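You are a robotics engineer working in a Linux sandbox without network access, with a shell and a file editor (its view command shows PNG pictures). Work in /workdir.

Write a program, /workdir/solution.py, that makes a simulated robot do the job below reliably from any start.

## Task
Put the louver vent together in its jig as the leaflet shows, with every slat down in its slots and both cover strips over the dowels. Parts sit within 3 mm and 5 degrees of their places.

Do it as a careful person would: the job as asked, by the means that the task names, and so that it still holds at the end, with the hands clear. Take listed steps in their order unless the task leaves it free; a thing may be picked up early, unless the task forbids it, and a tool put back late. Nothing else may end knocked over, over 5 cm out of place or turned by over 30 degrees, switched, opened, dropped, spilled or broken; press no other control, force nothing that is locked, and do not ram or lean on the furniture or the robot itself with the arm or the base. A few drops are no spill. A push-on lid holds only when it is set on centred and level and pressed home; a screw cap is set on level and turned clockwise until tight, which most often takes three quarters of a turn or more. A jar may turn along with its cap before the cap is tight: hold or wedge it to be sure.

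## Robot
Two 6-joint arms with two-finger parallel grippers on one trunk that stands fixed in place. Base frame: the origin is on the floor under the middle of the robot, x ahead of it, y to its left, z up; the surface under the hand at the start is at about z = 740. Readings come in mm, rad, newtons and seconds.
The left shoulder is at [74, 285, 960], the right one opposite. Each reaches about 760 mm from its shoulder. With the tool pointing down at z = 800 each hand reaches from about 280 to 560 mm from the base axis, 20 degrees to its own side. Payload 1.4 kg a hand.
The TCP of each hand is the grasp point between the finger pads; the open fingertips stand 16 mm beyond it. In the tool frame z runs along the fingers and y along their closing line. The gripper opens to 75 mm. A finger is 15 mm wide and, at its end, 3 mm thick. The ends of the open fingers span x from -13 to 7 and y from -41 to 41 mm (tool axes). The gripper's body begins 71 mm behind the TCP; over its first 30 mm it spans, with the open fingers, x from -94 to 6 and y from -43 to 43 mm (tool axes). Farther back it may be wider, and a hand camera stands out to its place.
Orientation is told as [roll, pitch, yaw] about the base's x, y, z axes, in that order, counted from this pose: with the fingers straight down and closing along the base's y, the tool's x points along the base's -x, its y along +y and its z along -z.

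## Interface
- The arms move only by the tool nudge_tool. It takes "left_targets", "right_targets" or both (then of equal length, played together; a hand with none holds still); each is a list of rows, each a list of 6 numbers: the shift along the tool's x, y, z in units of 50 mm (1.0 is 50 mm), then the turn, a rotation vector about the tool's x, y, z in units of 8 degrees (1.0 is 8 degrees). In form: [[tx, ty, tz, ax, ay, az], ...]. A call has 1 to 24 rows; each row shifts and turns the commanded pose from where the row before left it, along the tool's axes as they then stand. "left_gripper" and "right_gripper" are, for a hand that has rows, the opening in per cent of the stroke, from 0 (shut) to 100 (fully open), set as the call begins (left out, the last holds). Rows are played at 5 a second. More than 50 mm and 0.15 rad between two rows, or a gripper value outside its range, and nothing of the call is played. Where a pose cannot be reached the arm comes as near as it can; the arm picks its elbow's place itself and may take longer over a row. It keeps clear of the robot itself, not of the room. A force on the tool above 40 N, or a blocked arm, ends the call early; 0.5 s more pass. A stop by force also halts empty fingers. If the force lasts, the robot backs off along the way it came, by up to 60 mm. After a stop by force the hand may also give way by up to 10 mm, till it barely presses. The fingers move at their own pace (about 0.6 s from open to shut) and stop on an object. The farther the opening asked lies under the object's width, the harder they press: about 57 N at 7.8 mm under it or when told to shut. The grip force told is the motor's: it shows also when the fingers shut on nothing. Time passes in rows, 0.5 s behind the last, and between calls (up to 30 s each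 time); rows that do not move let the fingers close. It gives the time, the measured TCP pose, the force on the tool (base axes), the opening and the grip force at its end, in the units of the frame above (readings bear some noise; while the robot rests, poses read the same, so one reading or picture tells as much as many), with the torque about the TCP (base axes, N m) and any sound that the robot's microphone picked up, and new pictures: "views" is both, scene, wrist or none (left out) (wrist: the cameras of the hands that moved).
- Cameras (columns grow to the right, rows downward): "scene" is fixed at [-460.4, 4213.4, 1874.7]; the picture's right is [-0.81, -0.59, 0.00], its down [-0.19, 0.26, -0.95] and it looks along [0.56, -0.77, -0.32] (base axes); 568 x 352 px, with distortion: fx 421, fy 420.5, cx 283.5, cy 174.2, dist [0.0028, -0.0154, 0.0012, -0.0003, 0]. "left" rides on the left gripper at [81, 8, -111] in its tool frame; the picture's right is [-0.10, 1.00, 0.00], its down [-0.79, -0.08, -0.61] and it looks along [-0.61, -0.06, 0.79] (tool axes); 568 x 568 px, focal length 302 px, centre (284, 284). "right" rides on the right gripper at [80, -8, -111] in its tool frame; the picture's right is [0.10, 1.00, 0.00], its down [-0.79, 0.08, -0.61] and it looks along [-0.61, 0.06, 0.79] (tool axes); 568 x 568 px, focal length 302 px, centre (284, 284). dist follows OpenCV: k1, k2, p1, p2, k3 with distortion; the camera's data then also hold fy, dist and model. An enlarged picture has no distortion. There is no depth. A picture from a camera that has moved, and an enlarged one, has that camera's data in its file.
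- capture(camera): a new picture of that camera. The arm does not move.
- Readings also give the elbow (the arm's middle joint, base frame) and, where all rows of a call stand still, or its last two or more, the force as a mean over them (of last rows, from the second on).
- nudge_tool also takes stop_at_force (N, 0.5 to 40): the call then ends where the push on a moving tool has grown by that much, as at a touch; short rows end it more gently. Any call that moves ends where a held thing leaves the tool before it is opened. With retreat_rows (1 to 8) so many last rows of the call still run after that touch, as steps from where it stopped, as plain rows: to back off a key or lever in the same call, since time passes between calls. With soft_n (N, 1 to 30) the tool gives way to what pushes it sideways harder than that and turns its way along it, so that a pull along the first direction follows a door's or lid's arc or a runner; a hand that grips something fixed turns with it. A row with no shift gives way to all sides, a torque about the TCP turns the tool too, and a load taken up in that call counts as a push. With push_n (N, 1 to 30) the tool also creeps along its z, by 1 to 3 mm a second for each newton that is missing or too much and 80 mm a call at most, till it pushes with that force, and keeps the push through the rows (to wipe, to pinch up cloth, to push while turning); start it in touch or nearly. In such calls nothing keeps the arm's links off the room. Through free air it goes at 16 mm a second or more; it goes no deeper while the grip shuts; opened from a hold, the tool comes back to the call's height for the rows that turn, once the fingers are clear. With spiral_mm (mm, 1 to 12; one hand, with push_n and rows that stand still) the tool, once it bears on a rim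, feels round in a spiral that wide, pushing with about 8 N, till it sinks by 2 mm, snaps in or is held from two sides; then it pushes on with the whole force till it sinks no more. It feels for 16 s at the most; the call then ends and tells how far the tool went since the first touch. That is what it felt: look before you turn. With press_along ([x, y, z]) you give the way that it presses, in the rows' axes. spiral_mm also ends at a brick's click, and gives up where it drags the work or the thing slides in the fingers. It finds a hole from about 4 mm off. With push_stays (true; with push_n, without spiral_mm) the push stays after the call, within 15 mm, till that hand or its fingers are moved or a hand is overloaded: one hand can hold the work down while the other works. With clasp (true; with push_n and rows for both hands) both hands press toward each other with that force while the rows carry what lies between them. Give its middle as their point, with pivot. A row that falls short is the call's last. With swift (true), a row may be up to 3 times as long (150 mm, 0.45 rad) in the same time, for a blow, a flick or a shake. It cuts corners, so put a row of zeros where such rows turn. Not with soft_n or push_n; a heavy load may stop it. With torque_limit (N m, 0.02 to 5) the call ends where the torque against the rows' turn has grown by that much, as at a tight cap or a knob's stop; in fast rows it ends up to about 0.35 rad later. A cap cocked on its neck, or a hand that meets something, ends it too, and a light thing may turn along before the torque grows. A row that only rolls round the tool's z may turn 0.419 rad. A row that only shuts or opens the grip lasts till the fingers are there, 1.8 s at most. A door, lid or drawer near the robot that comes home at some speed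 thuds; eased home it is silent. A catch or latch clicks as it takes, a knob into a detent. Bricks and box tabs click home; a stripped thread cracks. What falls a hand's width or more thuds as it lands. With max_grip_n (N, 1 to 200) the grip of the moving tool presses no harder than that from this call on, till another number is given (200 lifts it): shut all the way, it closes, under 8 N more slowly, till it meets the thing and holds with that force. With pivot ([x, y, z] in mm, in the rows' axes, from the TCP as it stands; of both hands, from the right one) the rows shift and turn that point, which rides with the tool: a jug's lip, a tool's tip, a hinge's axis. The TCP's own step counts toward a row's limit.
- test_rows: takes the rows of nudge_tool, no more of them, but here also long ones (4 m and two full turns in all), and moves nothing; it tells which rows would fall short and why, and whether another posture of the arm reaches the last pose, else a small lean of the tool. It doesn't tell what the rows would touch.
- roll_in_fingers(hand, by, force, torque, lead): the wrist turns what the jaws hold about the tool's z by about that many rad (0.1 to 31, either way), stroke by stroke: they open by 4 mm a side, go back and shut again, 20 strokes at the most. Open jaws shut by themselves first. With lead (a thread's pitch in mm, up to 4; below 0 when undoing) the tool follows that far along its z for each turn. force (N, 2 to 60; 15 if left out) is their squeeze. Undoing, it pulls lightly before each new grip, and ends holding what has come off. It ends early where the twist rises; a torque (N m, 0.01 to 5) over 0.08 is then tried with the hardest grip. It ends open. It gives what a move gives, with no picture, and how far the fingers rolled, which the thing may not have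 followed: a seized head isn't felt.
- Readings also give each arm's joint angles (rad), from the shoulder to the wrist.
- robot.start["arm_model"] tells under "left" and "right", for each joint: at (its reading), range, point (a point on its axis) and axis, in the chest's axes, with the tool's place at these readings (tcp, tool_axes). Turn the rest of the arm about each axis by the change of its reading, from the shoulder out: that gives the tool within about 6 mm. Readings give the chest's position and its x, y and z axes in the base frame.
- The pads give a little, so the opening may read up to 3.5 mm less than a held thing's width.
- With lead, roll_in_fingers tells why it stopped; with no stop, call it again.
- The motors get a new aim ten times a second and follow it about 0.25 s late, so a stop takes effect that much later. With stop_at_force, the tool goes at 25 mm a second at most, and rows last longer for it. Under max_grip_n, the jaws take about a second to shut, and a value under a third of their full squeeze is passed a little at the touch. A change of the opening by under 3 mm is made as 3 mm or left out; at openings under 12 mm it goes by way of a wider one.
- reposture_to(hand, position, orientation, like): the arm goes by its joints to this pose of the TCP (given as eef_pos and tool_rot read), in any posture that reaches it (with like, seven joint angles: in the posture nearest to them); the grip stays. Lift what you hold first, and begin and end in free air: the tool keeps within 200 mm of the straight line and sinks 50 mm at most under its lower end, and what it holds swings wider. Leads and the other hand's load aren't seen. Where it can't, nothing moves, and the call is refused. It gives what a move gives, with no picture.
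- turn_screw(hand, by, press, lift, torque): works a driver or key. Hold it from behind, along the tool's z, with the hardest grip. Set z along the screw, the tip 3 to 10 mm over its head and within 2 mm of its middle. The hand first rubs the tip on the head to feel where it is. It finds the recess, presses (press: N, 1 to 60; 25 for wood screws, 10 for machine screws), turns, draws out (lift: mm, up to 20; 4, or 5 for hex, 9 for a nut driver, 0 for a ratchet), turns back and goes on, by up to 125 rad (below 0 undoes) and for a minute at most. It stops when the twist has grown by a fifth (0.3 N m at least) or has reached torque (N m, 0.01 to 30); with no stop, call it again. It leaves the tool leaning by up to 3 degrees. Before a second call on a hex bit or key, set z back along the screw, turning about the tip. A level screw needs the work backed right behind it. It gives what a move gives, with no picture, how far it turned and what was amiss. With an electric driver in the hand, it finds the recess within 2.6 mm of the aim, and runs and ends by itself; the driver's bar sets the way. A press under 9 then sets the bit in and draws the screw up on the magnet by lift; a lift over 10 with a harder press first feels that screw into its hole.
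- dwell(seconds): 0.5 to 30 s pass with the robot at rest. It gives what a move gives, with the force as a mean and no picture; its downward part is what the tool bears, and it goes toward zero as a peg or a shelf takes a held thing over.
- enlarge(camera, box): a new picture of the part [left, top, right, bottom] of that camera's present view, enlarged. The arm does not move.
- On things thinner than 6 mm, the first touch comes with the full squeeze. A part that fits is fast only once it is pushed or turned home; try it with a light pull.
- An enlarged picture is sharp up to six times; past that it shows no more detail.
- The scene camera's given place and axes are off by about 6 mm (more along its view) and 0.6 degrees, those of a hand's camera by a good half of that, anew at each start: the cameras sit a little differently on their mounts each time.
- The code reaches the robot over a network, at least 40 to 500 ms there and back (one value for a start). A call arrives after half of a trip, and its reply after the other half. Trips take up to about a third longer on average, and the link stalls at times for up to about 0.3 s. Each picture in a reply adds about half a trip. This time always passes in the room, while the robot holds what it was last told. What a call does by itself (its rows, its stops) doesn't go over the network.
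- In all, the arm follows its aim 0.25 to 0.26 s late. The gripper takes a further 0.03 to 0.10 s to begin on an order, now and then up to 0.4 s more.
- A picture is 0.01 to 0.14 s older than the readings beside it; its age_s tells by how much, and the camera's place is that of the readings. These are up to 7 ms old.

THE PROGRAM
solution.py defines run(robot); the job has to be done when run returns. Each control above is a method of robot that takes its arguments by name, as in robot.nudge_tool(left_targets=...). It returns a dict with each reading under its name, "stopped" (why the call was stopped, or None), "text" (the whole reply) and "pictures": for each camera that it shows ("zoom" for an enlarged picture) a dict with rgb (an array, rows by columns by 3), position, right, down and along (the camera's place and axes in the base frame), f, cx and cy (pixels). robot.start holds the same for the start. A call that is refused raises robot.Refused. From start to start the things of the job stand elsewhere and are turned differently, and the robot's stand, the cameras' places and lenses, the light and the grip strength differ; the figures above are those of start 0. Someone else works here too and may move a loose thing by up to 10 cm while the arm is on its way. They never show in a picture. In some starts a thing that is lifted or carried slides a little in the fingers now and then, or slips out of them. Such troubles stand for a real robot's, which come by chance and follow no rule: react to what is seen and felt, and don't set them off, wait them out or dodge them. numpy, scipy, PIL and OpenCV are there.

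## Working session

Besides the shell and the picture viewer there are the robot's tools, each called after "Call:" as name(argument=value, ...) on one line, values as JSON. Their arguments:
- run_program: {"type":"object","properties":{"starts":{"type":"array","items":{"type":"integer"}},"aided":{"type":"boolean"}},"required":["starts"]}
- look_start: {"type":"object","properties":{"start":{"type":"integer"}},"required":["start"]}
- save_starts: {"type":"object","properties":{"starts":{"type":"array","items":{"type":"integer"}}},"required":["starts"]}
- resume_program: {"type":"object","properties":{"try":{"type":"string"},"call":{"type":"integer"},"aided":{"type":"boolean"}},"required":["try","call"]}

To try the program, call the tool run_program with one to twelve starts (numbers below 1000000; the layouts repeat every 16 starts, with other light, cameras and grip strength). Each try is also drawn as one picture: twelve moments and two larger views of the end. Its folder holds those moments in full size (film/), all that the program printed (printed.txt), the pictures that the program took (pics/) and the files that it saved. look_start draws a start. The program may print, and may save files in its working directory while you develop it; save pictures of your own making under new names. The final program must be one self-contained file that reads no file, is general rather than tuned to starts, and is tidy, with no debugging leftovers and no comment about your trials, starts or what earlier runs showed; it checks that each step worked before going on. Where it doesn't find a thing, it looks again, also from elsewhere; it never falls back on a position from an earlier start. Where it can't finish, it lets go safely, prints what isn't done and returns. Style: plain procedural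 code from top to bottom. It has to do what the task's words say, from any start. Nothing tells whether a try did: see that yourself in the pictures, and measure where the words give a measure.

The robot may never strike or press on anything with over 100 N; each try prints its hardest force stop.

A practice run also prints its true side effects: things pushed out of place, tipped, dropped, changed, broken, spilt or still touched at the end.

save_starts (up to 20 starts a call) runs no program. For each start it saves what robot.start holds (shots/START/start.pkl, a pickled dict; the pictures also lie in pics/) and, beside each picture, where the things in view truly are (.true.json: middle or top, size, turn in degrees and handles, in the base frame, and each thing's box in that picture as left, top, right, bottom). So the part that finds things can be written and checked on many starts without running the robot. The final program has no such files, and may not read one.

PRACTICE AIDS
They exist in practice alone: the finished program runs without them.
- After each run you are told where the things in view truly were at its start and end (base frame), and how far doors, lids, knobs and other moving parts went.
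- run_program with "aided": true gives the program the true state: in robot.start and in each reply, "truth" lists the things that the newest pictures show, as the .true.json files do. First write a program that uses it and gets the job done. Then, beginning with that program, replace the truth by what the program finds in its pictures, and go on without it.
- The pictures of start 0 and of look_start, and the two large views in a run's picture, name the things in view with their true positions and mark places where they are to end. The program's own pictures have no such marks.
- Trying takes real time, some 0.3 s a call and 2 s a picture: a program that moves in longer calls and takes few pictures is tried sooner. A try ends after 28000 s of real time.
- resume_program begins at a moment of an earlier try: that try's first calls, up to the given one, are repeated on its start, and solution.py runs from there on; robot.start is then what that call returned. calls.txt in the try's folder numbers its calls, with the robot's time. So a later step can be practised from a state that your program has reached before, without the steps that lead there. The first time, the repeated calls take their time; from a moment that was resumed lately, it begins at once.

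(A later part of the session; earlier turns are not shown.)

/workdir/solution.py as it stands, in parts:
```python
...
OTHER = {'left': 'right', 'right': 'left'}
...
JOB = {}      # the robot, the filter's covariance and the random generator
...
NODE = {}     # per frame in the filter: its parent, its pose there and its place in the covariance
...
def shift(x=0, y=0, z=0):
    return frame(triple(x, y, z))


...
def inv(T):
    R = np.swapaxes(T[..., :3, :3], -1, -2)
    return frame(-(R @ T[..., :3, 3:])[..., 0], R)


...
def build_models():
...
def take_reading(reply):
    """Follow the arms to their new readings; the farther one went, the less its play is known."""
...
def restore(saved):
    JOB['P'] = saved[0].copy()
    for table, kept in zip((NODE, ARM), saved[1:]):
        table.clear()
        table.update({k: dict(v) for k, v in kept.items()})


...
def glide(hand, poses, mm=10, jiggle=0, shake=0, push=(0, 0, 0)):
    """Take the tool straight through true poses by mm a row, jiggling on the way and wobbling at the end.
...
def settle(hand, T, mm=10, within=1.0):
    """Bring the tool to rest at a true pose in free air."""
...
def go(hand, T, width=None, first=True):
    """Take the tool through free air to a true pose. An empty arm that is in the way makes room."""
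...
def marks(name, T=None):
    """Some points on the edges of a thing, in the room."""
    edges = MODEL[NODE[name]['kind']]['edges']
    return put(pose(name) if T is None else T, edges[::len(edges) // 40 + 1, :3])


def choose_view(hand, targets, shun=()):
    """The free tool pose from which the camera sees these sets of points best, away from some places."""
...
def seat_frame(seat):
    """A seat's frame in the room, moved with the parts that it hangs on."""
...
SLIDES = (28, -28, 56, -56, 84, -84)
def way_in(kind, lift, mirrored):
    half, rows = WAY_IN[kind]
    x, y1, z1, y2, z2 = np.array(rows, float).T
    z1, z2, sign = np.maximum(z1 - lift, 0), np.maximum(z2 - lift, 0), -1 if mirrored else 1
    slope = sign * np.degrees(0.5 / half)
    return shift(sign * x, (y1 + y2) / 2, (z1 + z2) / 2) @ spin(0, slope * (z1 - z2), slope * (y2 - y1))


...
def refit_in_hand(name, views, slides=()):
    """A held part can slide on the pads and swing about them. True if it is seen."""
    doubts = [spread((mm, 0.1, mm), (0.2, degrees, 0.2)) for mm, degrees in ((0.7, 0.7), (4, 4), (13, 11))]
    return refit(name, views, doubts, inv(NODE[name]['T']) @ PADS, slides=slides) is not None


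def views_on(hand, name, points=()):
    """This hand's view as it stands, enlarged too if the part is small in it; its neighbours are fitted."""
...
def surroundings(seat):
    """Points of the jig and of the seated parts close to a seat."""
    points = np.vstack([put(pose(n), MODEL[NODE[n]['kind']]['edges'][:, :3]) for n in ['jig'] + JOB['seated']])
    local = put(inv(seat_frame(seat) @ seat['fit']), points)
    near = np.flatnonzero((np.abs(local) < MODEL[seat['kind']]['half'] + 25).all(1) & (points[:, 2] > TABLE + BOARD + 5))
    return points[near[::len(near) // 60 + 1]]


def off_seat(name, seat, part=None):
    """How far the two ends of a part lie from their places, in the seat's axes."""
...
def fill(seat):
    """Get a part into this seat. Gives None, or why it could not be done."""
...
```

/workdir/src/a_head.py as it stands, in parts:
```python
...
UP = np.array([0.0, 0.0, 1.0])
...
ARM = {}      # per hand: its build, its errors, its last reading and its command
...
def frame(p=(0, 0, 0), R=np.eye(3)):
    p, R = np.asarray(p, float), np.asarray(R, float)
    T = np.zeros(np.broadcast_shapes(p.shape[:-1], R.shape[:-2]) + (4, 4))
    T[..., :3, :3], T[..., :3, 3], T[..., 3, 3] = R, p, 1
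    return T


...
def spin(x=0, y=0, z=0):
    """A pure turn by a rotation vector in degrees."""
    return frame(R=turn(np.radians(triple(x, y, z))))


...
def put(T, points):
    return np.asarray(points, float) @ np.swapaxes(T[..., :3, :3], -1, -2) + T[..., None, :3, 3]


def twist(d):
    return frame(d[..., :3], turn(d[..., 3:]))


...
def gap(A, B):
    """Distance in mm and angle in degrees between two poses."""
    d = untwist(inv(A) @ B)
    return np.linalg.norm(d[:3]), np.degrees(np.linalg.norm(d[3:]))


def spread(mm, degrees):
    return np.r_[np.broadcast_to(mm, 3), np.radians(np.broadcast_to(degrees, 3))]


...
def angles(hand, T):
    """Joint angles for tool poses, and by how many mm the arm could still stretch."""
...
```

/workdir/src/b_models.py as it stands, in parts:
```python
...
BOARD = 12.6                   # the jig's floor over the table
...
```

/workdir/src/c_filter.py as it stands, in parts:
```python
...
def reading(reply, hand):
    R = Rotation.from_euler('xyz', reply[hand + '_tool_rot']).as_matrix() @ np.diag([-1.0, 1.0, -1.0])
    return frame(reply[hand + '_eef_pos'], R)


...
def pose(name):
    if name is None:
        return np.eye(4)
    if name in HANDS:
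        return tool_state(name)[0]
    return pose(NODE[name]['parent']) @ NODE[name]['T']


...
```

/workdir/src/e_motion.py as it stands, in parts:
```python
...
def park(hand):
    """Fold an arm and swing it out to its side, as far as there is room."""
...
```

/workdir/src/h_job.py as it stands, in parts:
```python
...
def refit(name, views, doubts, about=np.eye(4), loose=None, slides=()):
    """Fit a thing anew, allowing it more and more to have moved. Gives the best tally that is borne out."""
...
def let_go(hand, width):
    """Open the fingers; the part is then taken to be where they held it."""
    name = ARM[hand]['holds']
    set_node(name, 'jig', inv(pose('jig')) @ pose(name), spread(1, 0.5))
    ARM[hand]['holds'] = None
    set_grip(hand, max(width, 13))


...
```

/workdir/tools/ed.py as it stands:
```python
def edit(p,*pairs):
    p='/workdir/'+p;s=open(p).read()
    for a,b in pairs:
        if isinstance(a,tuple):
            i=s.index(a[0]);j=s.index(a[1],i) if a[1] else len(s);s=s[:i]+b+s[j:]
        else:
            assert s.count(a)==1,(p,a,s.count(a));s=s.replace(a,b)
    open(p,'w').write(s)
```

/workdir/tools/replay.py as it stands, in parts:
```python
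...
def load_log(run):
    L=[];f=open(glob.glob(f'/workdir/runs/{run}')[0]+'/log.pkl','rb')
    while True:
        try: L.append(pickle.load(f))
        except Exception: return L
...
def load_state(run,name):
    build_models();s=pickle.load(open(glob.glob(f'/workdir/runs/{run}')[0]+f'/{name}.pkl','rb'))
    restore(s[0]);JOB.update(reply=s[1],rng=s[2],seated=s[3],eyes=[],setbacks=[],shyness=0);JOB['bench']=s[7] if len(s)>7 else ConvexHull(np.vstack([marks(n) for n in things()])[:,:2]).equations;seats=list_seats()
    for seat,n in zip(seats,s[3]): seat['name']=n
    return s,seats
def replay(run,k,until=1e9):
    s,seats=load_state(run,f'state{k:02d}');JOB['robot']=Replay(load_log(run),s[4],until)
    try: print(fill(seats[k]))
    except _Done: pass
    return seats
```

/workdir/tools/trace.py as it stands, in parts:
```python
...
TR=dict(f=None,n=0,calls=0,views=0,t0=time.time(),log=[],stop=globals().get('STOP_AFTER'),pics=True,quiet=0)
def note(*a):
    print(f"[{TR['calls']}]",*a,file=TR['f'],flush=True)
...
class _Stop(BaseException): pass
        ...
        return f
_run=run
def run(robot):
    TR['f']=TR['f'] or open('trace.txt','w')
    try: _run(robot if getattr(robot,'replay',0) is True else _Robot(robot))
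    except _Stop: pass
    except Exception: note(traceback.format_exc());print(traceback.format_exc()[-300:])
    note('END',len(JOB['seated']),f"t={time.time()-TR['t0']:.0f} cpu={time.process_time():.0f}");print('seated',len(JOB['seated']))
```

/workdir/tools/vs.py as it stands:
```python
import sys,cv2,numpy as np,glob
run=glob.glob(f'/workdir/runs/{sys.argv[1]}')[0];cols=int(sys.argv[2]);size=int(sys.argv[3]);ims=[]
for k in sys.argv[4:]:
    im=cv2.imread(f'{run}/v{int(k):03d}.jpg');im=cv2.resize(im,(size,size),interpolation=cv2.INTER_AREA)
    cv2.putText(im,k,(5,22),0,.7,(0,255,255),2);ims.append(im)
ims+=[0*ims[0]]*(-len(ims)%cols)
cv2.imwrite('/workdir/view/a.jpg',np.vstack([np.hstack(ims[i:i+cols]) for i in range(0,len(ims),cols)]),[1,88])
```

```bash
cd /workdir; cat > tools/build.sh <<'E'
#!/bin/bash
# build.sh [stop_after|None|clean] [RUN STATE] [extra.py]
cd /workdir; cat src/*.py > solution.py
if [ "$1" != clean ]; then echo "STOP_AFTER=${1:-None}" >> solution.py
 if [ -n "$2" ]; then echo "RESUME='/workdir/runs/$2/$3.pkl'" >> solution.py; python3 -c "import pickle;print('call',pickle.load(open('runs/$2/$3.pkl','rb'))[4])" 2>/dev/null; fi
 cat tools/trace.py >> solution.py; [ -n "$4" ] && cat $4 >> solution.py; fi
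python3 -m py_compile solution.py && wc -l solution.py
E
python3 - <<'E'
exec(open('/workdir/tools/ed.py').read())
edit('tools/trace.py',("_run=run\n","""_run=run
if globals().get('RESUME'):
    _S=pickle.load(open(RESUME,'rb'));_ls=list_seats
    def start_filter(start): restore(_S[0]);JOB.update(reply=_S[1],rng=_S[2],seated=_S[3],bench=_S[7],shyness=0);TR['views']=_S[5];take_reading(start)
    def measure_fingers(v): pass
    def survey(): pass
    def list_seats():
        seats=_ls()
        for s,n in zip(seats,_S[3]): s['name']=n
        return seats[len(_S[3]):]
    def _run(robot):
        JOB.update(robot=robot);build_models();start_filter(robot.start);TR['calls']=_S[4]
        for seat in list_seats():
            why=fill(seat)
            if why: print('Not done',seat['title'],why);break
"""))
E
cat > /tmp/exp1.py <<'E'
def _tru(tag):
    r=JOB['robot'].capture(camera='left')
    t=r['truth'];t=t['things'] if isinstance(t,dict) else t
    note('   ',tag,[(x['centre'],x['tilt']) for x in t if x['name']=='dowel' and x['centre'][1]>0],[(x['centre']) for x in t if x['name']=='short rail' and x['centre'][1]>100],JOB['reply']['right_wrist_force'])
def put_in(leg, seat, attempt):
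    hand, name, part, kind = leg['hand'], leg['name'], leg['part'], seat['kind']
    way = way_in(kind, 0, 0)
    out = seat_frame(seat)[:3, 2]
    def tool(offset):
        return seat_frame(seat) @ offset @ part @ inv(NODE[name]['T'])
    go(hand, tool(way[0]))
    settle(hand, tool(way[0]), within=3)
    around = surroundings(seat)
    post = choose_view(OTHER[hand], [marks(name), around], JOB['eyes'])
    go(OTHER[hand], post, 0)
    refit_in_hand(name, views_on(hand, name, [around]) + views_on(OTHER[hand], name, [around]), SLIDES)
    settle(hand, tool(way[1]), 5)
    _tru('over');off_seat(name,seat,part)
    glide(hand, tool(shift(z=np.array([35.]))), 1.5, 0.5)
    _tru('35');z=off_seat(name,seat,part)[:,2].mean()
    for N in (1,2,3,4,6,8,11,14,18,22,26,30):
        glide(hand,[tool(shift(z=z-1))],2.5,0.5,0.8,-out*N)
        _tru(f'{N} N');z=off_seat(name,seat,part)[:,2].mean()
        refit_in_hand(name, views_on(OTHER[hand], name, [around]))
        z=off_seat(name,seat,part)[:,2].mean()
        if z<3: break
    raise _Stop()
E
tools/build.sh None 016_start1 state04 /tmp/exp1.py
```

```text
call 249
2090 solution.py
```

Call:
resume_program(try="016_start1", call=249, aided=true)

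```text
start 1: the program ran to its end; ended at 1916 s after 856 calls; force stops 0; side effects: lv rail is still touched; lv dowel is still touched; picture: runs/017_start1/film.png
truly, at the start (base frame, mm): slotted stile middle [388.0, 331.0, 759.0], turned 0.0 degrees; short rail middle [480.0, -295.0, 759.0], turned -90.0 degrees; cover strip middle [405.0, 468.0, 746.0], turned 0.0 degrees; slotted stile middle [395.0, 394.0, 759.0], turned 0.0 degrees; short rail middle [558.0, -304.0, 759.0], turned 94.0 degrees; cover strip middle [498.0, 547.0, 746.0], turned -7.0 degrees; louver slat middle [202.0, -241.0, 766.0], turned 178.0 degrees; louver slat middle [230.0, -239.0, 766.0], turned 177.0 degrees; louver slat middle [258.0, -237.0, 766.0], turned 179.0 degrees; louver slat middle [285.0, -235.0, 766.0], turned 178.0 degrees; louver slat middle [313.0, -233.0, 766.0], turned 178.0 degrees; louver slat middle [341.0, -231.0, 766.0], turned 176.0 degrees; louver slat middle [369.0, -229.0, 766.0], turned 178.0 degrees; louver slat middle [397.0, -227.0, 766.0], turned 178.0 degrees; dowel middle [218.0, -409.0, 774.0], turned -112.0 degrees; dowel middle [260.0, -426.0, 774.0], turned -112.0 degrees
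truly, at the end (base frame, mm): slotted stile middle [258.0, 69.0, 771.0], turned -90.0 degrees; short rail middle [349.0, 215.0, 793.0], turned 176.0 degrees; cover strip middle [405.0, 468.0, 746.0], turned 0.0 degrees; slotted stile middle [460.0, 69.0, 771.0], turned -90.0 degrees; short rail middle [359.0, -80.0, 771.0], turned 0.0 degrees; cover strip middle [498.0, 547.0, 746.0], turned -7.0 degrees; louver slat middle [202.0, -241.0, 766.0], turned 178.0 degrees; louver slat middle [230.0, -239.0, 766.0], turned 177.0 degrees; louver slat middle [258.0, -237.0, 766.0], turned 179.0 degrees; louver slat middle [285.0, -235.0, 766.0], turned 178.0 degrees; louver slat middle [313.0, -233.0, 766.0], turned 178.0 degrees; louver slat middle [341.0, -231.0, 766.0], turned 176.0 degrees; louver slat middle [369.0, -229.0, 766.0], turned 178.0 degrees; louver slat middle [397.0, -227.0, 766.0], turned 178.0 degrees; dowel middle [217.0, -409.0, 774.0], turned -112.0 degrees; dowel middle [259.0, -425.0, 774.0], turned -112.0 degrees
Not done far left dowel the arm was stopped
seated 4
```

```bash
cd /workdir; head -40 runs/017_start1/trace.txt | cut -c1-220
```

```text
[249] SEAT 4 far left dowel t=432 cpu=1
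[250] LEG dowel 1 right cost 2.5 tip [16.3  0.  -4.2] z [-0.71, 0.0, -0.71] open 30 askew 0 lift 0.0 rel 26
[254]   refit dowel 1 True v [63] moved [ 0.   0.  -0.   0.  -0.1 -0. ] tally [18, 20, 4, 5]
[258]   grip r 0 -> 8.7 57.8N
[262]   refit dowel 1 True v [64] moved [ 0.7  0.1  0.4 -0.   0.3  0.3] tally [12, 18, 4, 6]
[263] LEG dowel 1 right cost 1.0 tip [15.7 -0.1 -4.5] z [-0.7, 0.0, -0.71] lift 0.0 rel 25
[263]   park ['left']
[268]   settle r 1 [ 1.2 -1.  -0.4  0.2 -0.   0. ]
[276]   refit dowel 1 True v [66, 68] moved [ 0.8  0.   1.  -0.  -0.4 -0. ] tally [14, 18, 5, 6] [14, 17, 4, 4]
[280]   settle r 4 [ 3.6 -0.4  1.9  0.1  0.4  0.1]
[281]     over [] [[360.0, 219.0, 771.0]] [-1.4, -2.3, -0.2]
[281]   off [-0.5 -1.6 40.  -0.3 -1.2 40. ]
[283]     35 [] [[359.0, 219.0, 771.0]] [2.4, 1.2, -0.4]
[283]   off [-0.9 -0.2 36.2 -0.9 -0.  36.2]
[285]     1 N [] [[359.0, 219.0, 771.0]] [-0.1, -0.9, 0.8]
[285]   off [-1.2 -0.3 34.9 -0.9 -0.2 34.9]
[288]   refit dowel 1 True v [70] moved [ 0.  -0.1 -0.8  0.   0.   0. ] tally [16, 19, 0, 0]
[288]   off [-0.2  0.4 34.8  0.2  0.6 34.8]
[290]     2 N [] [[359.0, 219.0, 771.0]] [1.2, 1.3, 1.2]
[290]   off [-1.1  0.7 34.4 -0.9  0.8 34.4]
[293]   refit dowel 1 True v [72] moved [ 0.  -0.1 -1.3  0.  -0.1  0. ] tally [15, 19, 0, 0]
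[293]   off [-0.1  1.3 34.2  0.   1.2 34.2]
[295]     3 N [] [[359.0, 219.0, 771.0]] [1.1, 1.1, 2.4]
[295]   off [-0.   0.8 33.5 -0.1  0.4 33.5]
[298]   refit dowel 1 True v [74] moved [ 0.  -0.   0.   0.   0.2 -0. ] tally [16, 19, 0, 0]
[298]   off [-0.   0.7 33.4  0.1  0.4 33.4]
[300]     4 N [] [[359.0, 219.0, 771.0]] [0.5, -0.1, 3.0]
[300]   off [-1.1  1.5 32.1 -0.8  1.3 32.1]
[303]   refit dowel 1 True v [76] moved [ 0.  -0.1 -1.4  0.  -0.3  0.1] tally [14, 17, 0, 0]
[303]   off [-0.1  2.7 32.1 -0.1  2.3 32.1]
[305]     6 N [] [[359.0, 219.0, 771.0]] [0.7, 0.1, 4.8]
[305]   off [ 0.   1.7 30.4  0.2  1.1 30.4]
[308]   refit dowel 1 True v [78] moved [-0.  -0.   0.4  0.   0.1 -0. ] tally [14, 17, 0, 0]
[308]   off [-0.2  1.3 30.4  0.1  0.8 30.4]
[310]     8 N [] [[359.0, 219.0, 771.0]] [0.0, 0.7, 7.4]
[310]   off [-2.   2.1 28.5 -1.7  1.5 28.5]
[313]   refit dowel 1 True v [80] moved [ 0.  -0.2 -1.9 -0.  -0.4  0.1] tally [14, 18, 0, 0]
[313]   off [-0.1  3.4 28.8 -0.2  2.6 28.8]
[315]     11 N [] [[359.0, 219.0, 771.0]] [2.2, 1.9, 9.3]
[315]   off [-1.9  2.3 25.9 -1.2  1.7 25.9]
```

```bash
cd /workdir; sed -n '41,75p' runs/017_start1/trace.txt | cut -c1-220; python3 tools/vs.py 017_start1 3 500 70 78 82 86 90 92
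```

```text
[318]   refit dowel 1 True v [82] moved [ 0.1 -0.2 -2.2 -0.  -0.5  0.2] tally [12, 17, 0, 0]
[318]   off [-0.2  4.  25.5  0.1  3.1 25.5]
[320]     14 N [] [[359.0, 219.0, 771.0]] [-0.4, -1.0, 12.1]
[320]   off [-2.2  3.7 21.8 -1.5  2.8 21.8]
[323]   refit dowel 1 True v [84] moved [ 0.1 -0.2 -2.1 -0.  -0.3  0.1] tally [10, 16, 0, 1]
[323]   off [-0.2  5.3 22.1  0.2  4.1 22.1]
[326]     18 N [] [[359.0, 219.0, 771.0]] [2.4, 2.7, 12.2]
[326]   off [-1.6  4.7 11.1 -0.8  3.3 11.1]
[329]   refit dowel 1 False v [86] moved [0. 0. 0. 0. 0. 0.] tally [5, 11, 0, 1]
[329]   off [-1.5  4.7 11.1 -0.8  3.3 11.1]
[332]     22 N [] [[359.0, 219.0, 771.0]] [1.9, 1.1, 19.4]
[332]   off [-3.8  3.8  4.4 -2.5  2.5  4.4]
[335]   refit dowel 1 False v [88] moved [0. 0. 0. 0. 0. 0.] tally [0, 0, 0, 0]
[335]   off [-3.9  3.7  4.4 -2.5  2.5  4.4]
[336]   STOPPED stopped in row 24 (right hand): the arm was blocked; the commanded pose is now the measured one
[336] SETBACK in glide : the arm was stopped
[337] LEG dowel 1 right cost 2.4 tip [14.6  0.6  3.3] z [-0.72, 0.01, -0.69] lift 0.0 rel 25
[341]   settle r 3 [-0.3  2.6 -1.3 -0.5  0.5  0. ]
[348]   refit dowel 1 False v [90, 92] moved [0. 0. 0. 0. 0. 0.] tally [5, 16, 2, 5] [1, 22, 1, 4]
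[351]   settle r 3 [-0.5  0.3 -0.9 -0.   0.1 -0. ]
[352]     over [] [[358.0, 218.0, 789.0]] [0.4, 0.8, 0.5]
[352]   off [-0.4 -0.1 44.9 -0.3  0.  44.9]
[354]     35 [] [[358.0, 219.0, 786.0]] [2.2, 1.1, 0.6]
[354]   off [ 0.7  0.6 38.   0.4  0.  38. ]
[356]     1 N [] [[358.0, 218.0, 786.0]] [0.5, 1.1, 0.8]
[356]   off [ 0.2 -0.4 37.4  0.3 -0.6 37.4]
[359]   refit dowel 1 False v [94] moved [0. 0. 0. 0. 0. 0.] tally [1, 22, 1, 6]
[359]   off [ 0.3 -0.3 37.5  0.3 -0.6 37.5]
[361]     2 N [] [[358.0, 218.0, 786.0]] [1.5, -0.4, 0.4]
[361]   off [-0.2 -0.5 36.7 -0.2 -0.8 36.7]
[364]   refit dowel 1 False v [96] moved [0. 0. 0. 0. 0. 0.] tally [1, 21, 0, 5]
[364]   off [-0.1 -0.5 36.8 -0.1 -0.8 36.8]
[366]     3 N [] [[358.0, 218.0, 786.0]] [2.5, 1.3, 2.5]
[366]   off [-0.3 -1.  36.2 -0.3 -1.2 36.2]
[369]   refit dowel 1 False v [98] moved [0. 0. 0. 0. 0. 0.] tally [3, 21, 0, 5]
```

View /workdir/view/a.jpg

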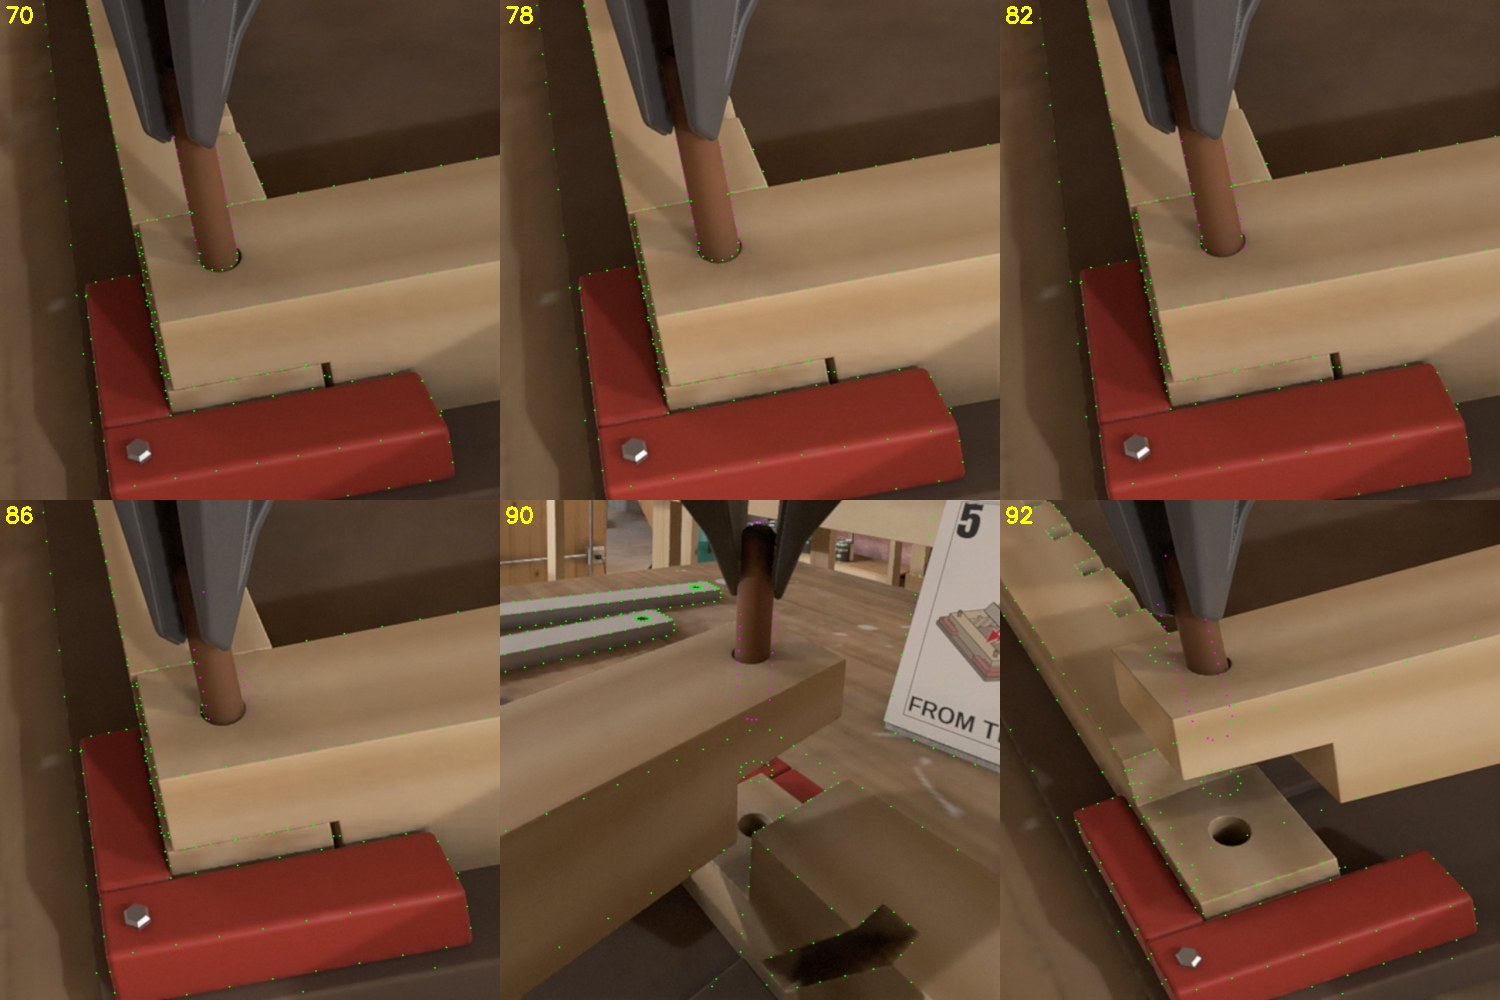

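```bash
cd /workdir; cat > /tmp/t.py <<'E'
exec(open('tools/dev.py').read()); exec(open('tools/replay.py').read())
L=load_log('017_start1')
s,seats=load_state('017_start1','state04')
print(ARM['right']['links'],ARM['right']['wrist'],ARM['right']['shoulder'],ARM['right']['low'],ARM['right']['high'])
cmd=ARM['right']['command']
for i in range(1,92):
    n,k,q=L[i]
    for r in k.get('right_targets',[]): cmd=cmd@twist(np.array(r)*spread(50,8))
    if n=='nudge_tool' and i>31:
        T=reading(q,'right')
        print(i+249,len(k.get('right_targets',[])),q['time_s'],q.get('right_eef_pos'),q.get('right_wrist_force'),'gap',np.array(gap(T,cmd)),(cmd-T)[:3,3],np.degrees(angles('right',cmd)[0]-angles('right',T)[0]))
print(L[87][2]['text'][:700])
print(np.array(L[87][1]['right_targets']))
for i in range(30,100):
    t=L[i][2].get('truth') or []
    d=[(x['centre'],x['tilt']) for x in t if x['name']=='dowel' and x['centre'][1]>0]
    if d: print(i+249,d)
E
python3 /tmp/t.py
```

```text
[264.03 252.25  74.  ] [ -44.05    0.02 -166.32] (np.float64(19.96496932128873), np.float64(959.9)) [-2.58 -3.11 -0.21 -1.3  -1.54 -2.06] [3.02 0.49 2.81 1.78 1.54 2.06]
282 12 652.9 [452.5, 224.5, 857.2] [2.4, 1.2, -0.4] gap [1.47 0.37] [-0.98 -0.14  1.08] [ 0.06 -0.78  1.48 -1.06 -0.01 -0.03]
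284 15 656.9 [452.4, 224.3, 855.8] [-0.1, -0.9, 0.8] gap [8.3  1.11] [-3.98 -3.64 -6.31] [ 0.13 -0.49  1.74 -0.16 -0.25  0.03]
289 15 663.0 [451.4, 224.5, 855.4] [1.2, 1.3, 1.2] gap [19.66  2.8 ] [ -7.22  -8.47 -16.21] [ 0.08 -0.14  2.4   0.51 -0.23  0.13]
294 15 668.9 [451.4, 223.1, 854.5] [1.1, 1.1, 2.4] gap [29.72  4.86] [-11.45 -12.12 -24.6 ] [ 0.18  0.79  1.39  2.67 -0.26  0.1 ]
299 15 674.8 [450.5, 224.0, 853.1] [0.5, -0.1, 3.0] gap [39.5   6.16] [-14.14 -17.2  -32.62] [ 0.1   0.77  2.61  2.75 -0.3   0.13]
304 19 681.5 [450.8, 222.9, 851.3] [0.7, 0.1, 4.8] gap [59.26  9.57] [-22.35 -25.66 -48.52] [ 0.22  1.74  2.73  5.06 -0.42  0.21]
309 19 688.1 [449.0, 223.7, 849.5] [0.0, 0.7, 7.4] gap [78.68 12.64] [-28.04 -35.26 -64.5 ] [ 0.07  2.84  2.95  6.82 -0.33  0.14]
314 23 695.6 [448.4, 222.5, 846.8] [2.2, 1.9, 9.3] gap [106.52  17.07] [-40.25 -49.64 -85.22] [ 0.19  3.73  4.52  8.77 -0.66  0.38]
319 23 703.1 [446.9, 222.2, 842.6] [-0.4, -1.0, 12.1] gap [133.77  21.83] [ -52.41  -65.87 -103.97] [ 0.12  5.01  5.07 11.72 -0.58  0.24]
324 24 710.7 [448.0, 219.7, 831.5] [2.2, 4.0, 14.3] gap [163.56  28.02] [ -70.14  -87.31 -119.2 ] [ 0.24  6.12  5.27 16.59 -0.99  0.18]
325 3 712.0 [446.3, 221.3, 831.8] [2.4, 2.7, 12.2] gap [164.73  28.3 ] [ -70.49  -87.67 -120.33] [ 0.21  6.39  4.94 16.92 -0.78  0.3 ]
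330 24 719.6 [445.8, 219.5, 825.4] [2.5, 1.4, 17.8] gap [202.38  33.66] [ -87.07 -111.08 -145.05] [ 0.15  8.2   7.08 18.32 -1.26  0.25]
331 4 721.1 [444.6, 220.6, 825.1] [1.9, 1.1, 19.4] gap [203.29  33.95] [ -88.52 -110.63 -145.78] [ 0.26  8.47  6.68 18.71 -1.1   0.5 ]
336 24 729.3 [452.5, 225.5, 836.5] [-4.2, -5.7, 5.1] gap [256.63  43.43] [-114.59 -140.85 -181.35] [ 0.38 11.71  6.81 24.8  -1.26  0.62]
338 9 733.2 [445.8, 222.9, 861.3] [2.1, 1.6, -2.6] gap [229.11  42.63] [ -98.22 -119.13 -169.27] [ 0.44 18.34 -8.   32.42  1.16  3.03]
339 14 736.6 [446.5, 211.5, 859.3] [1.3, 0.3, -0.8] gap [221.55  40.1 ] [ -98.35 -107.23 -167.07] [ 0.9  18.44 -7.48 29.23  2.05  2.33]
340 15 740.3 [444.3, 216.3, 866.7] [-1.0, -2.4, -2.9] gap [212.86  38.9 ] [ -91.55  -95.77 -166.6 ] [  0.91  20.4  -12.67  31.2    2.39   2.78]
time_s: 729.3
left_eef_pos: [489.9, 312.7, 945.8]
left_tool_rot: [0.112, -0.772, -1.59]
left_wrist_force: [-1.4, -0.3, -0.3]
left_ft_torque: [0.01, -0.03, 0.01]
left_width: 0.0
left_grip_force: 43.6
left_joint angles: [-0.23, 0.646, 0.0, 1.175, 1.412, 0.798, -1.812]
left_elbow: [233.9, 340.9, 1171.0]
right_eef_pos: [452.5, 225.5, 836.5]
right_tool_rot: [0.185, -0.874, 0.85]
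right_wrist_force: [-4.2, -5.7, 5.1]
right_ft_torque: [-0.14, 0.02, -0.05]
right_width: 8.7
right_grip_force: 57.5
right_joint angles: [0.888, 1.096, 0.0, 0.949, 0.218, 1.415, 0.024]
right_elbow: [220.9, -101.8, 1081.1]
right joints allow a turn about the tool's z of: [1.92, -2.094]
chest position: [-0.3, 0.1, 959.9]
ches
[[ 0.06  0.08  0.06 -0.06  0.1   0.03]
 [-0.   -0.16 -0.05  0.13 -0.06 -0.04]
 [ 0.09  0.16  0.09 -0.12  0.15  0.06]
 [-0.   -0.16 -0.05  0.13 -0.06 -0.04]
 [ 0.08  0.16  0.09 -0.12  0.15  0.06]
 [-0.   -0.16 -0.05  0.12 -0.06 -0.04]
 [ 0.08  0.16  0.09 -0.12  0.15  0.06]
 [-0.   -0.16 -0.05  0.12 -0.06 -0.04]
 [ 0.08  0.16  0.09 -0.12  0.15  0.06]
 [ 0.   -0.16 -0.05  0.12 -0.06 -0.04]
 [ 0.08  0.15  0.09 -0.12  0.15  0.06]
 [ 0.   -0.16 -0.05  0.12 -0.06 -0.04]
 [ 0.08  0.15  0.09 -0.12  0.15  0.06]
 [ 0.   -0.16 -0.05  0.12 -0.06 -0.04]
 [ 0.08  0.15  0.09 -0.12  0.15  0.06]
 [ 0.   -0.16 -0.05  0.12 -0.06 -0.04]
 [ 0.08  0.15  0.09 -0.12  0.15  0.06]
 [-0.05 -0.2  -0.1   0.15 -0.13 -0.07]
 [ 0.06  0.24  0.1  -0.18  0.15  0.08]
 [-0.05 -0.2  -0.1   0.16 -0.14 -0.07]
 [ 0.04  0.18  0.08 -0.14  0.12  0.06]
 [-0.04 -0.15 -0.07  0.11 -0.1  -0.05]
 [ 0.03  0.12  0.06 -0.09  0.08  0.04]
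 [-0.02 -0.1  -0.05  0.07 -0.06 -0.03]]
```

```bash
cd /workdir; cat > /tmp/exp2.py <<'E'
def _tru(tag,hand):
    r=JOB['robot'].capture(camera=OTHER[hand])
    t=r['truth'];t=t['things'] if isinstance(t,dict) else t
    a=ARM[hand]
    note('   ',tag,[(x['centre'],x['tilt']) for x in t if x['name']=='dowel' and x['centre'][1]>-200],JOB['reply'][hand+'_wrist_force'],'gap',np.array(gap(a['read'],a['command'])),np.degrees(angles(hand,a['command'])[0]-a['angles']),'read',a['read'][:3,3])
def put_in(leg, seat, attempt):
    hand, name, part, kind = leg['hand'], leg['name'], leg['part'], seat['kind']
    way = way_in(kind, 0, 0)
    out = seat_frame(seat)[:3, 2]
    def tool(offset):
        return seat_frame(seat) @ offset @ part @ inv(NODE[name]['T'])
    go(hand, tool(way[0]))
    settle(hand, tool(way[0]), within=3)
    around = surroundings(seat)
    post = choose_view(OTHER[hand], [marks(name), around], JOB['eyes'])
    go(OTHER[hand], post, 0)
    refit_in_hand(name, views_on(hand, name, [around]) + views_on(OTHER[hand], name, [around]), SLIDES)
    settle(hand, tool(way[1]), 5)
    _tru('over',hand);off_seat(name,seat,part)
    glide(hand, tool(shift(z=np.array([35.]))), 1.5, 0.5)
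    _tru('35',hand);z=off_seat(name,seat,part)[:,2].mean()
    try:
      for N in (3,6,9,12,15,18,21,24,27,30,33,36):
        glide(hand,[tool(shift(z=z-1))],6,0.3,0.6,-out*N)
        _tru(f'{N} N',hand)
        glide(hand,[tool(shift(z=min(z,off_seat(name,seat,part)[:,2].mean()+0.5*N)))],10,0.3,0.6,-out*1)
        refit_in_hand(name, views_on(OTHER[hand], name, [around]))
        z=off_seat(name,seat,part)[:,2].mean()
        if z<1.5: break
    except Setback: pass
    let_go(hand,24)
    glide(hand, [frame(out * 25) @ pose(hand), frame(out * 65) @ pose(hand)], 6)
    _tru('free',hand)
    refit(name,views_on(OTHER[hand], name, [around]),[spread(3,3)]);off_seat(name,seat,part)
    park('right')
    for pitch,x in ((0,0),(-30,60)):
        T=frame(put(pose('jig'),[(x,149,BOARD+38)])[0])@spin(y=180+pitch)@shift(z=-17)
        go('left',shift(z=30)@T,0);settle('left',shift(z=10)@T);glide('left',[shift(z=-2)@T],2,0.5)
        T=pose('left')
        try:
            for N in (5,10,15,20,24,28,32,35,38):
                glide('left',[T],8,0,0,-UP*N);_tru(f'press {pitch} {N}','left')
        except Setback: pass
        glide('left',[T,shift(z=40)@T],10)
    raise _Stop()
_l2=list_seats
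def list_seats():
    s=_l2();return [x for x in s if x['title']=='far right dowel']
_g=grasps
def grasps(kind):
    G,w,c=_g(kind);return G,w,c*10
E
tools/build.sh None 016_start1 state04 /tmp/exp2.py
```

```text
call 249
2114 solution.py
```

Call:
resume_program(try="016_start1", call=249, aided=true)

```text
start 1: the program ran to its end; ended at 833 s after 148 calls; force stops 0; side effects: none; picture: runs/018_start1/film.png
truly, at the start (base frame, mm): slotted stile middle [388.0, 331.0, 759.0], turned 0.0 degrees; short rail middle [480.0, -295.0, 759.0], turned -90.0 degrees; cover strip middle [405.0, 468.0, 746.0], turned 0.0 degrees; slotted stile middle [395.0, 394.0, 759.0], turned 0.0 degrees; short rail middle [558.0, -304.0, 759.0], turned 94.0 degrees; cover strip middle [498.0, 547.0, 746.0], turned -7.0 degrees; louver slat middle [202.0, -241.0, 766.0], turned 178.0 degrees; louver slat middle [230.0, -239.0, 766.0], turned 177.0 degrees; louver slat middle [258.0, -237.0, 766.0], turned 179.0 degrees; louver slat middle [285.0, -235.0, 766.0], turned 178.0 degrees; louver slat middle [313.0, -233.0, 766.0], turned 178.0 degrees; louver slat middle [341.0, -231.0, 766.0], turned 176.0 degrees; louver slat middle [369.0, -229.0, 766.0], turned 178.0 degrees; louver slat middle [397.0, -227.0, 766.0], turned 178.0 degrees; dowel middle [218.0, -409.0, 774.0], turned -112.0 degrees; dowel middle [260.0, -426.0, 774.0], turned -112.0 degrees
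truly, at the end (base frame, mm): slotted stile middle [258.0, 71.0, 771.0], turned -90.0 degrees; short rail middle [360.0, 220.0, 771.0], turned 180.0 degrees; cover strip middle [405.0, 468.0, 746.0], turned 0.0 degrees; slotted stile middle [461.0, 70.0, 771.0], turned -90.0 degrees; short rail middle [359.0, -79.0, 771.0], turned 0.0 degrees; cover strip middle [498.0, 547.0, 746.0], turned -7.0 degrees; louver slat middle [202.0, -241.0, 766.0], turned 178.0 degrees; louver slat middle [230.0, -239.0, 766.0], turned 177.0 degrees; louver slat middle [258.0, -237.0, 766.0], turned 179.0 degrees; louver slat middle [285.0, -235.0, 766.0], turned 178.0 degrees; louver slat middle [313.0, -233.0, 766.0], turned 178.0 degrees; louver slat middle [341.0, -231.0, 766.0], turned 176.0 degrees; louver slat middle [369.0, -229.0, 766.0], turned 178.0 degrees; louver slat middle [397.0, -227.0, 766.0], turned 178.0 degrees; dowel middle [218.0, -409.0, 774.0], turned -112.0 degrees; dowel middle [260.0, -426.0, 774.0], turned -112.0 degrees
seated 4
```

```bash
cd /workdir; cut -c1-200 runs/018_start1/trace.txt
```

```text
[249] SEAT 4 far right dowel t=0 cpu=0
[250] LEG dowel 1 right cost 0.0 tip [15.  0.  1.] z [-1.0, 0.0, 0.0] open 30 askew 0 lift 0.0 rel 26
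[254]   refit dowel 1 True v [63] moved [ 0.   0.  -0.   0.  -0.1  0. ] tally [20, 25, 0, 0]
[258]   refit dowel 1 True v [65] moved [ 0.   0.   0.  -0.   0.  -0.2] tally [20, 25, 0, 0]
[261]   settle r 3 [-0.2  0.8  0.2 -0.2 -0.  -0.1]
[263]   grip r 0 -> 8.7 56.6N
[267]   refit dowel 1 True v [66] moved [-0.1  0.  -1.9 -0.  -0.8 -0.1] tally [11, 15, 1, 1]
[268] LEG dowel 1 right cost 0.0 tip [15.1  0.   2.7] z [-1.0, -0.0, 0.01] lift 0.0 rel 25
[268]   park ['left']
[273]   settle r 1 [ 0.2  0.8  1.8 -0.4 -0.  -0.2]
[281]   refit dowel 1 True v [68, 70] moved [ 0.5 -0.   0.1 -0.   0.1  0.2] tally [12, 14, 0, 1] [17, 20, 3, 3]
[283]     over [] [-2.1, -1.2, 0.1] gap [2.6 0.3] [ 0.1 -0.9  1.2 -0.6 -0.2  0.2] read [456.3 -80.3 856.1]
[283]   off [-0.8  0.6 43.8 -0.6  0.6 43.8]
[285]     35 [] [0.2, -1.2, -0.6] gap [3.  0.2] [ 0.3 -0.6  0.8 -0.2 -0.2  0.5] read [457.3 -81.6 847.6]
[285]   off [ 0.5 -0.7 35.3  0.4 -0.8 35.3]
[287]     3 N [] [-0.6, -0.4, 1.3] gap [11.1  1.4] [ 0.3  0.3  1.4 -0.4  0.6  0.3] read [456.7 -81.2 846.7]
[287]   off [-0.3 -0.2 34.5 -0.2 -0.5 34.5]
[291]   refit dowel 1 True v [72] moved [ 0.  -0.1  0.4  0.   0.1  0.1] tally [16, 19, 0, 0]
[291]   off [ 0.  -0.4 35.3  0.  -0.3 35.3]
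[293]     6 N [] [-1.9, -0.7, 4.4] gap [20.2  2.8] [ 0.3  1.   1.9 -0.3  1.2  0.5] read [455.9 -80.2 844.7]
[293]   off [-1.   0.7 32.5 -0.7  0.3 32.5]
[297]   refit dowel 1 True v [74] moved [-0.   0.1 -0.1 -0.  -0.1 -0.1] tally [16, 19, 0, 0]
[297]   off [-0.1  0.  33.5  0.2 -0.1 33.5]
[299]     9 N [] [-0.5, 1.2, 7.9] gap [30.6  4.3] [ 0.2  1.7  2.7 -0.6  2.1  0.4] read [455.6 -79.5 842.4]
[299]   off [-1.5  1.4 30.2 -1.   0.9 30.2]
[303]   refit dowel 1 True v [76] moved [ 0.  -0.1  0.7  0.   0.2  0.1] tally [15, 17, 0, 0]
[303]   off [ 0.  -0.7 31.8  0.2 -0.6 31.8]
[305]     12 N [] [0.4, 1.1, 10.9] gap [41.   5.8] [ 0.2  2.4  3.5 -0.8  3.   0.4] read [455.4 -79.1 840. ]
[305]   off [-1.4  1.1 27.8 -0.8  0.8 27.8]
[309]   refit dowel 1 True v [78] moved [-0.   0.1 -0.1 -0.  -0.1 -0.1] tally [14, 17, 0, 0]
[309]   off [ 0.1 -0.3 30.4  0.5 -0.4 30.4]
[311]     15 N [] [0.5, 0.2, 11.5] gap [49.2  7.3] [ 0.3  3.2  3.6 -0.5  3.6  0.5] read [454.4 -78.8 835.9]
[311]   off [-2.8  1.6 23.7 -1.9  1.  23.7]
[315]   refit dowel 1 True v [80] moved [-0.   0.   0.1 -0.   0.  -0. ] tally [13, 15, 0, 0]
[315]   off [ 0.1 -0.3 26.9  0.5 -0.4 26.9]
[317]     18 N [] [1.5, 0.2, 13.2] gap [55.6  8.4] [ 0.4  3.3  4.3 -0.3  4.1  0.5] read [454.4 -78.4 826.6]
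[317]   off [-3.3  1.9 14.5 -1.8  1.2 14.5]
[321]   refit dowel 1 True v [82] moved [ 0.  -0.   0.5  0.   0.1  0. ] tally [9, 10, 0, 0]
[321]   off [ 0.2 -1.3 19.2  0.5 -1.4 19.2]
[323]     21 N [] [1.7, 1.3, 18.0] gap [71.3 10.5] [ 0.3  4.8  5.  -0.9  5.5  0.5] read [454.5 -78.5 824.6]
[323]   off [-2.4  1.3 12.5 -1.4  0.8 12.5]
[327]   refit dowel 1 False v [84] moved [0. 0. 0. 0. 0. 0.] tally [0, 0, 0, 0]
[327]   off [-0.1 -0.2 17.   0.1 -0.3 17. ]
[329]     24 N [] [1.4, 0.2, 15.6] gap [69.9 11.5] [0.5 4.5 4.1 1.3 5.4 0.8] read [453.  -78.  807.3]
[329]   off [-4.6  2.2 -4.7 -2.8  1.1 -4.8]
[333]   refit dowel 1 False v [86] moved [0. 0. 0. 0. 0. 0.] tally [0, 0, 0, 0]
[333]   off [-0.3 -0.2  3.   0.2 -0.3  3. ]
[336]     27 N [] [0.1, -1.0, 23.3] gap [90.1 13.2] [ 0.4  6.5  5.6 -0.6  6.5  0.5] read [452.6 -77.1 805.1]
[336]   off [-4.8  3.1 -6.9 -3.2  1.9 -7. ]
[340]   refit dowel 1 False v [88] moved [0. 0. 0. 0. 0. 0.] tally [0, 0, 0, 0]
[340]   off [-0.2  0.3 -0.5  0.3  0.2 -0.5]
[341]   grip r 24 -> 23.8 0.0N
[343]     free [] [-0.6, -0.5, -0.4] gap [5.2 0.8] [ 0.3 -1.7  2.  -1.1 -0.2  0.3] read [457.5 -80.5 873.7]
[346]   refit dowel 1 True v [90] moved [-0.1 -0.2  0.3 -0.  -0.2 -0.5] tally [8, 10, 4, 5]
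[346]   off [-0.1  0.1 -0.6  0.8  0.  -0.6]
[346]   park ['right']
[352]   settle l 3 [-0.4 -0.5  0.  -0.2  0.  -0. ]
[355]     press 0 5 [] [-0.8, 0.5, 4.9] gap [9.  0.7] [-0.2  1.   0.8 -1.6  0.6 -0.3] read [360.1 222.3 807.6]
[357]     press 0 10 [] [0.5, -0.7, 11.0] gap [17.8  1.2] [-0.1  2.   1.5 -3.   1.1 -0.2] read [360.3 222.7 807.6]
[359]     press 0 15 [] [-0.6, 0.0, 16.0] gap [26.6  1.9] [-0.2  3.1  2.  -4.3  1.7 -0.3] read [360.3 223.  807.6]
[361]     press 0 20 [] [-0.1, 0.0, 22.4] gap [35.3  2.5] [-0.1  4.3  2.6 -5.6  2.2 -0.2] read [360.3 223.2 807.5]
[363]     press 0 24 [] [0.8, -0.8, 25.6] gap [42.4  2.9] [-0.   5.1  3.1 -6.9  2.5 -0.2] read [360.2 223.1 807.6]
[365]     press 0 28 [] [0.0, -1.1, 29.3] gap [48.2  3.3] [-0.   5.9  3.3 -7.8  2.9 -0.1] read [358.8 223.6 806.7]
[367]     press 0 32 [] [0.3, -0.6, 31.6] gap [53.5  3.6] [ 0.   6.7  3.6 -8.9  3.3 -0.1] read [357.1 224.1 805.4]
[369]     press 0 35 [] [1.2, -0.7, 33.9] gap [56.9  3.9] [ 0.   7.1  3.8 -9.6  3.6 -0.2] read [356.4 224.7 803.8]
[371]     press 0 38 [] [-0.7, -1.1, 37.8] gap [62.1  4.3] [  0.    7.7   4.2 -10.4   4.   -0.2] read [356.4 224.7 803.8]
[376]   settle l 3 [-0.3  0.3  0.3  0.2 -0.   0.2]
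[379]     press -30 5 [] [-0.8, 0.4, 5.2] gap [23.6  4.3] [-0.1  1.2  1.   2.  -0.  -0.1] read [417.6 221.9 798.2]
[381]     press -30 10 [] [-0.8, -0.5, 10.7] gap [47.2  8.9] [-0.1  2.6  1.8  4.5 -0.2  0.1] read [417.  222.5 797.8]
[383]     press -30 15 [] [-1.8, -1.1, 15.6] gap [69.6 13. ] [-0.1  3.8  2.9  6.4 -0.6  0. ] read [415.7 223.7 797.3]
[385]     press -30 20 [] [-1.2, 0.3, 21.1] gap [91.6 17.3] [-0.   5.   3.9  8.4 -0.6  0.1] read [414.3 223.9 796.8]
[387]     press -30 24 [] [-0.2, -0.8, 22.2] gap [104.4  20. ] [-0.   5.5  4.4 10.  -0.8 -0.1] read [410.4 225.4 792.6]
[389]     press -30 28 [] [-0.6, -1.7, 27.2] gap [121.8  23.6] [-0.   6.5  5.2 11.8 -0.9  0.1] read [409.8 225.7 792.2]
[391]     press -30 32 [] [0.0, -1.2, 31.2] gap [138.7  27.2] [-0.1  7.6  5.8 13.7 -0.8  0. ] read [409.  226.2 791.9]
[393]     press -30 35 [] [-0.7, -2.3, 34.7] gap [151.3  30.1] [-0.   8.5  6.1 15.4 -1.   0. ] read [408.6 226.5 791.7]
[395]     press -30 38 [] [-1.2, -1.7, 36.7] gap [163.8  32.5] [-0.1  9.2  6.9 16.4 -1.   0. ] read [408.3 226.9 791.8]
[397] END 4 t=281 cpu=5
```

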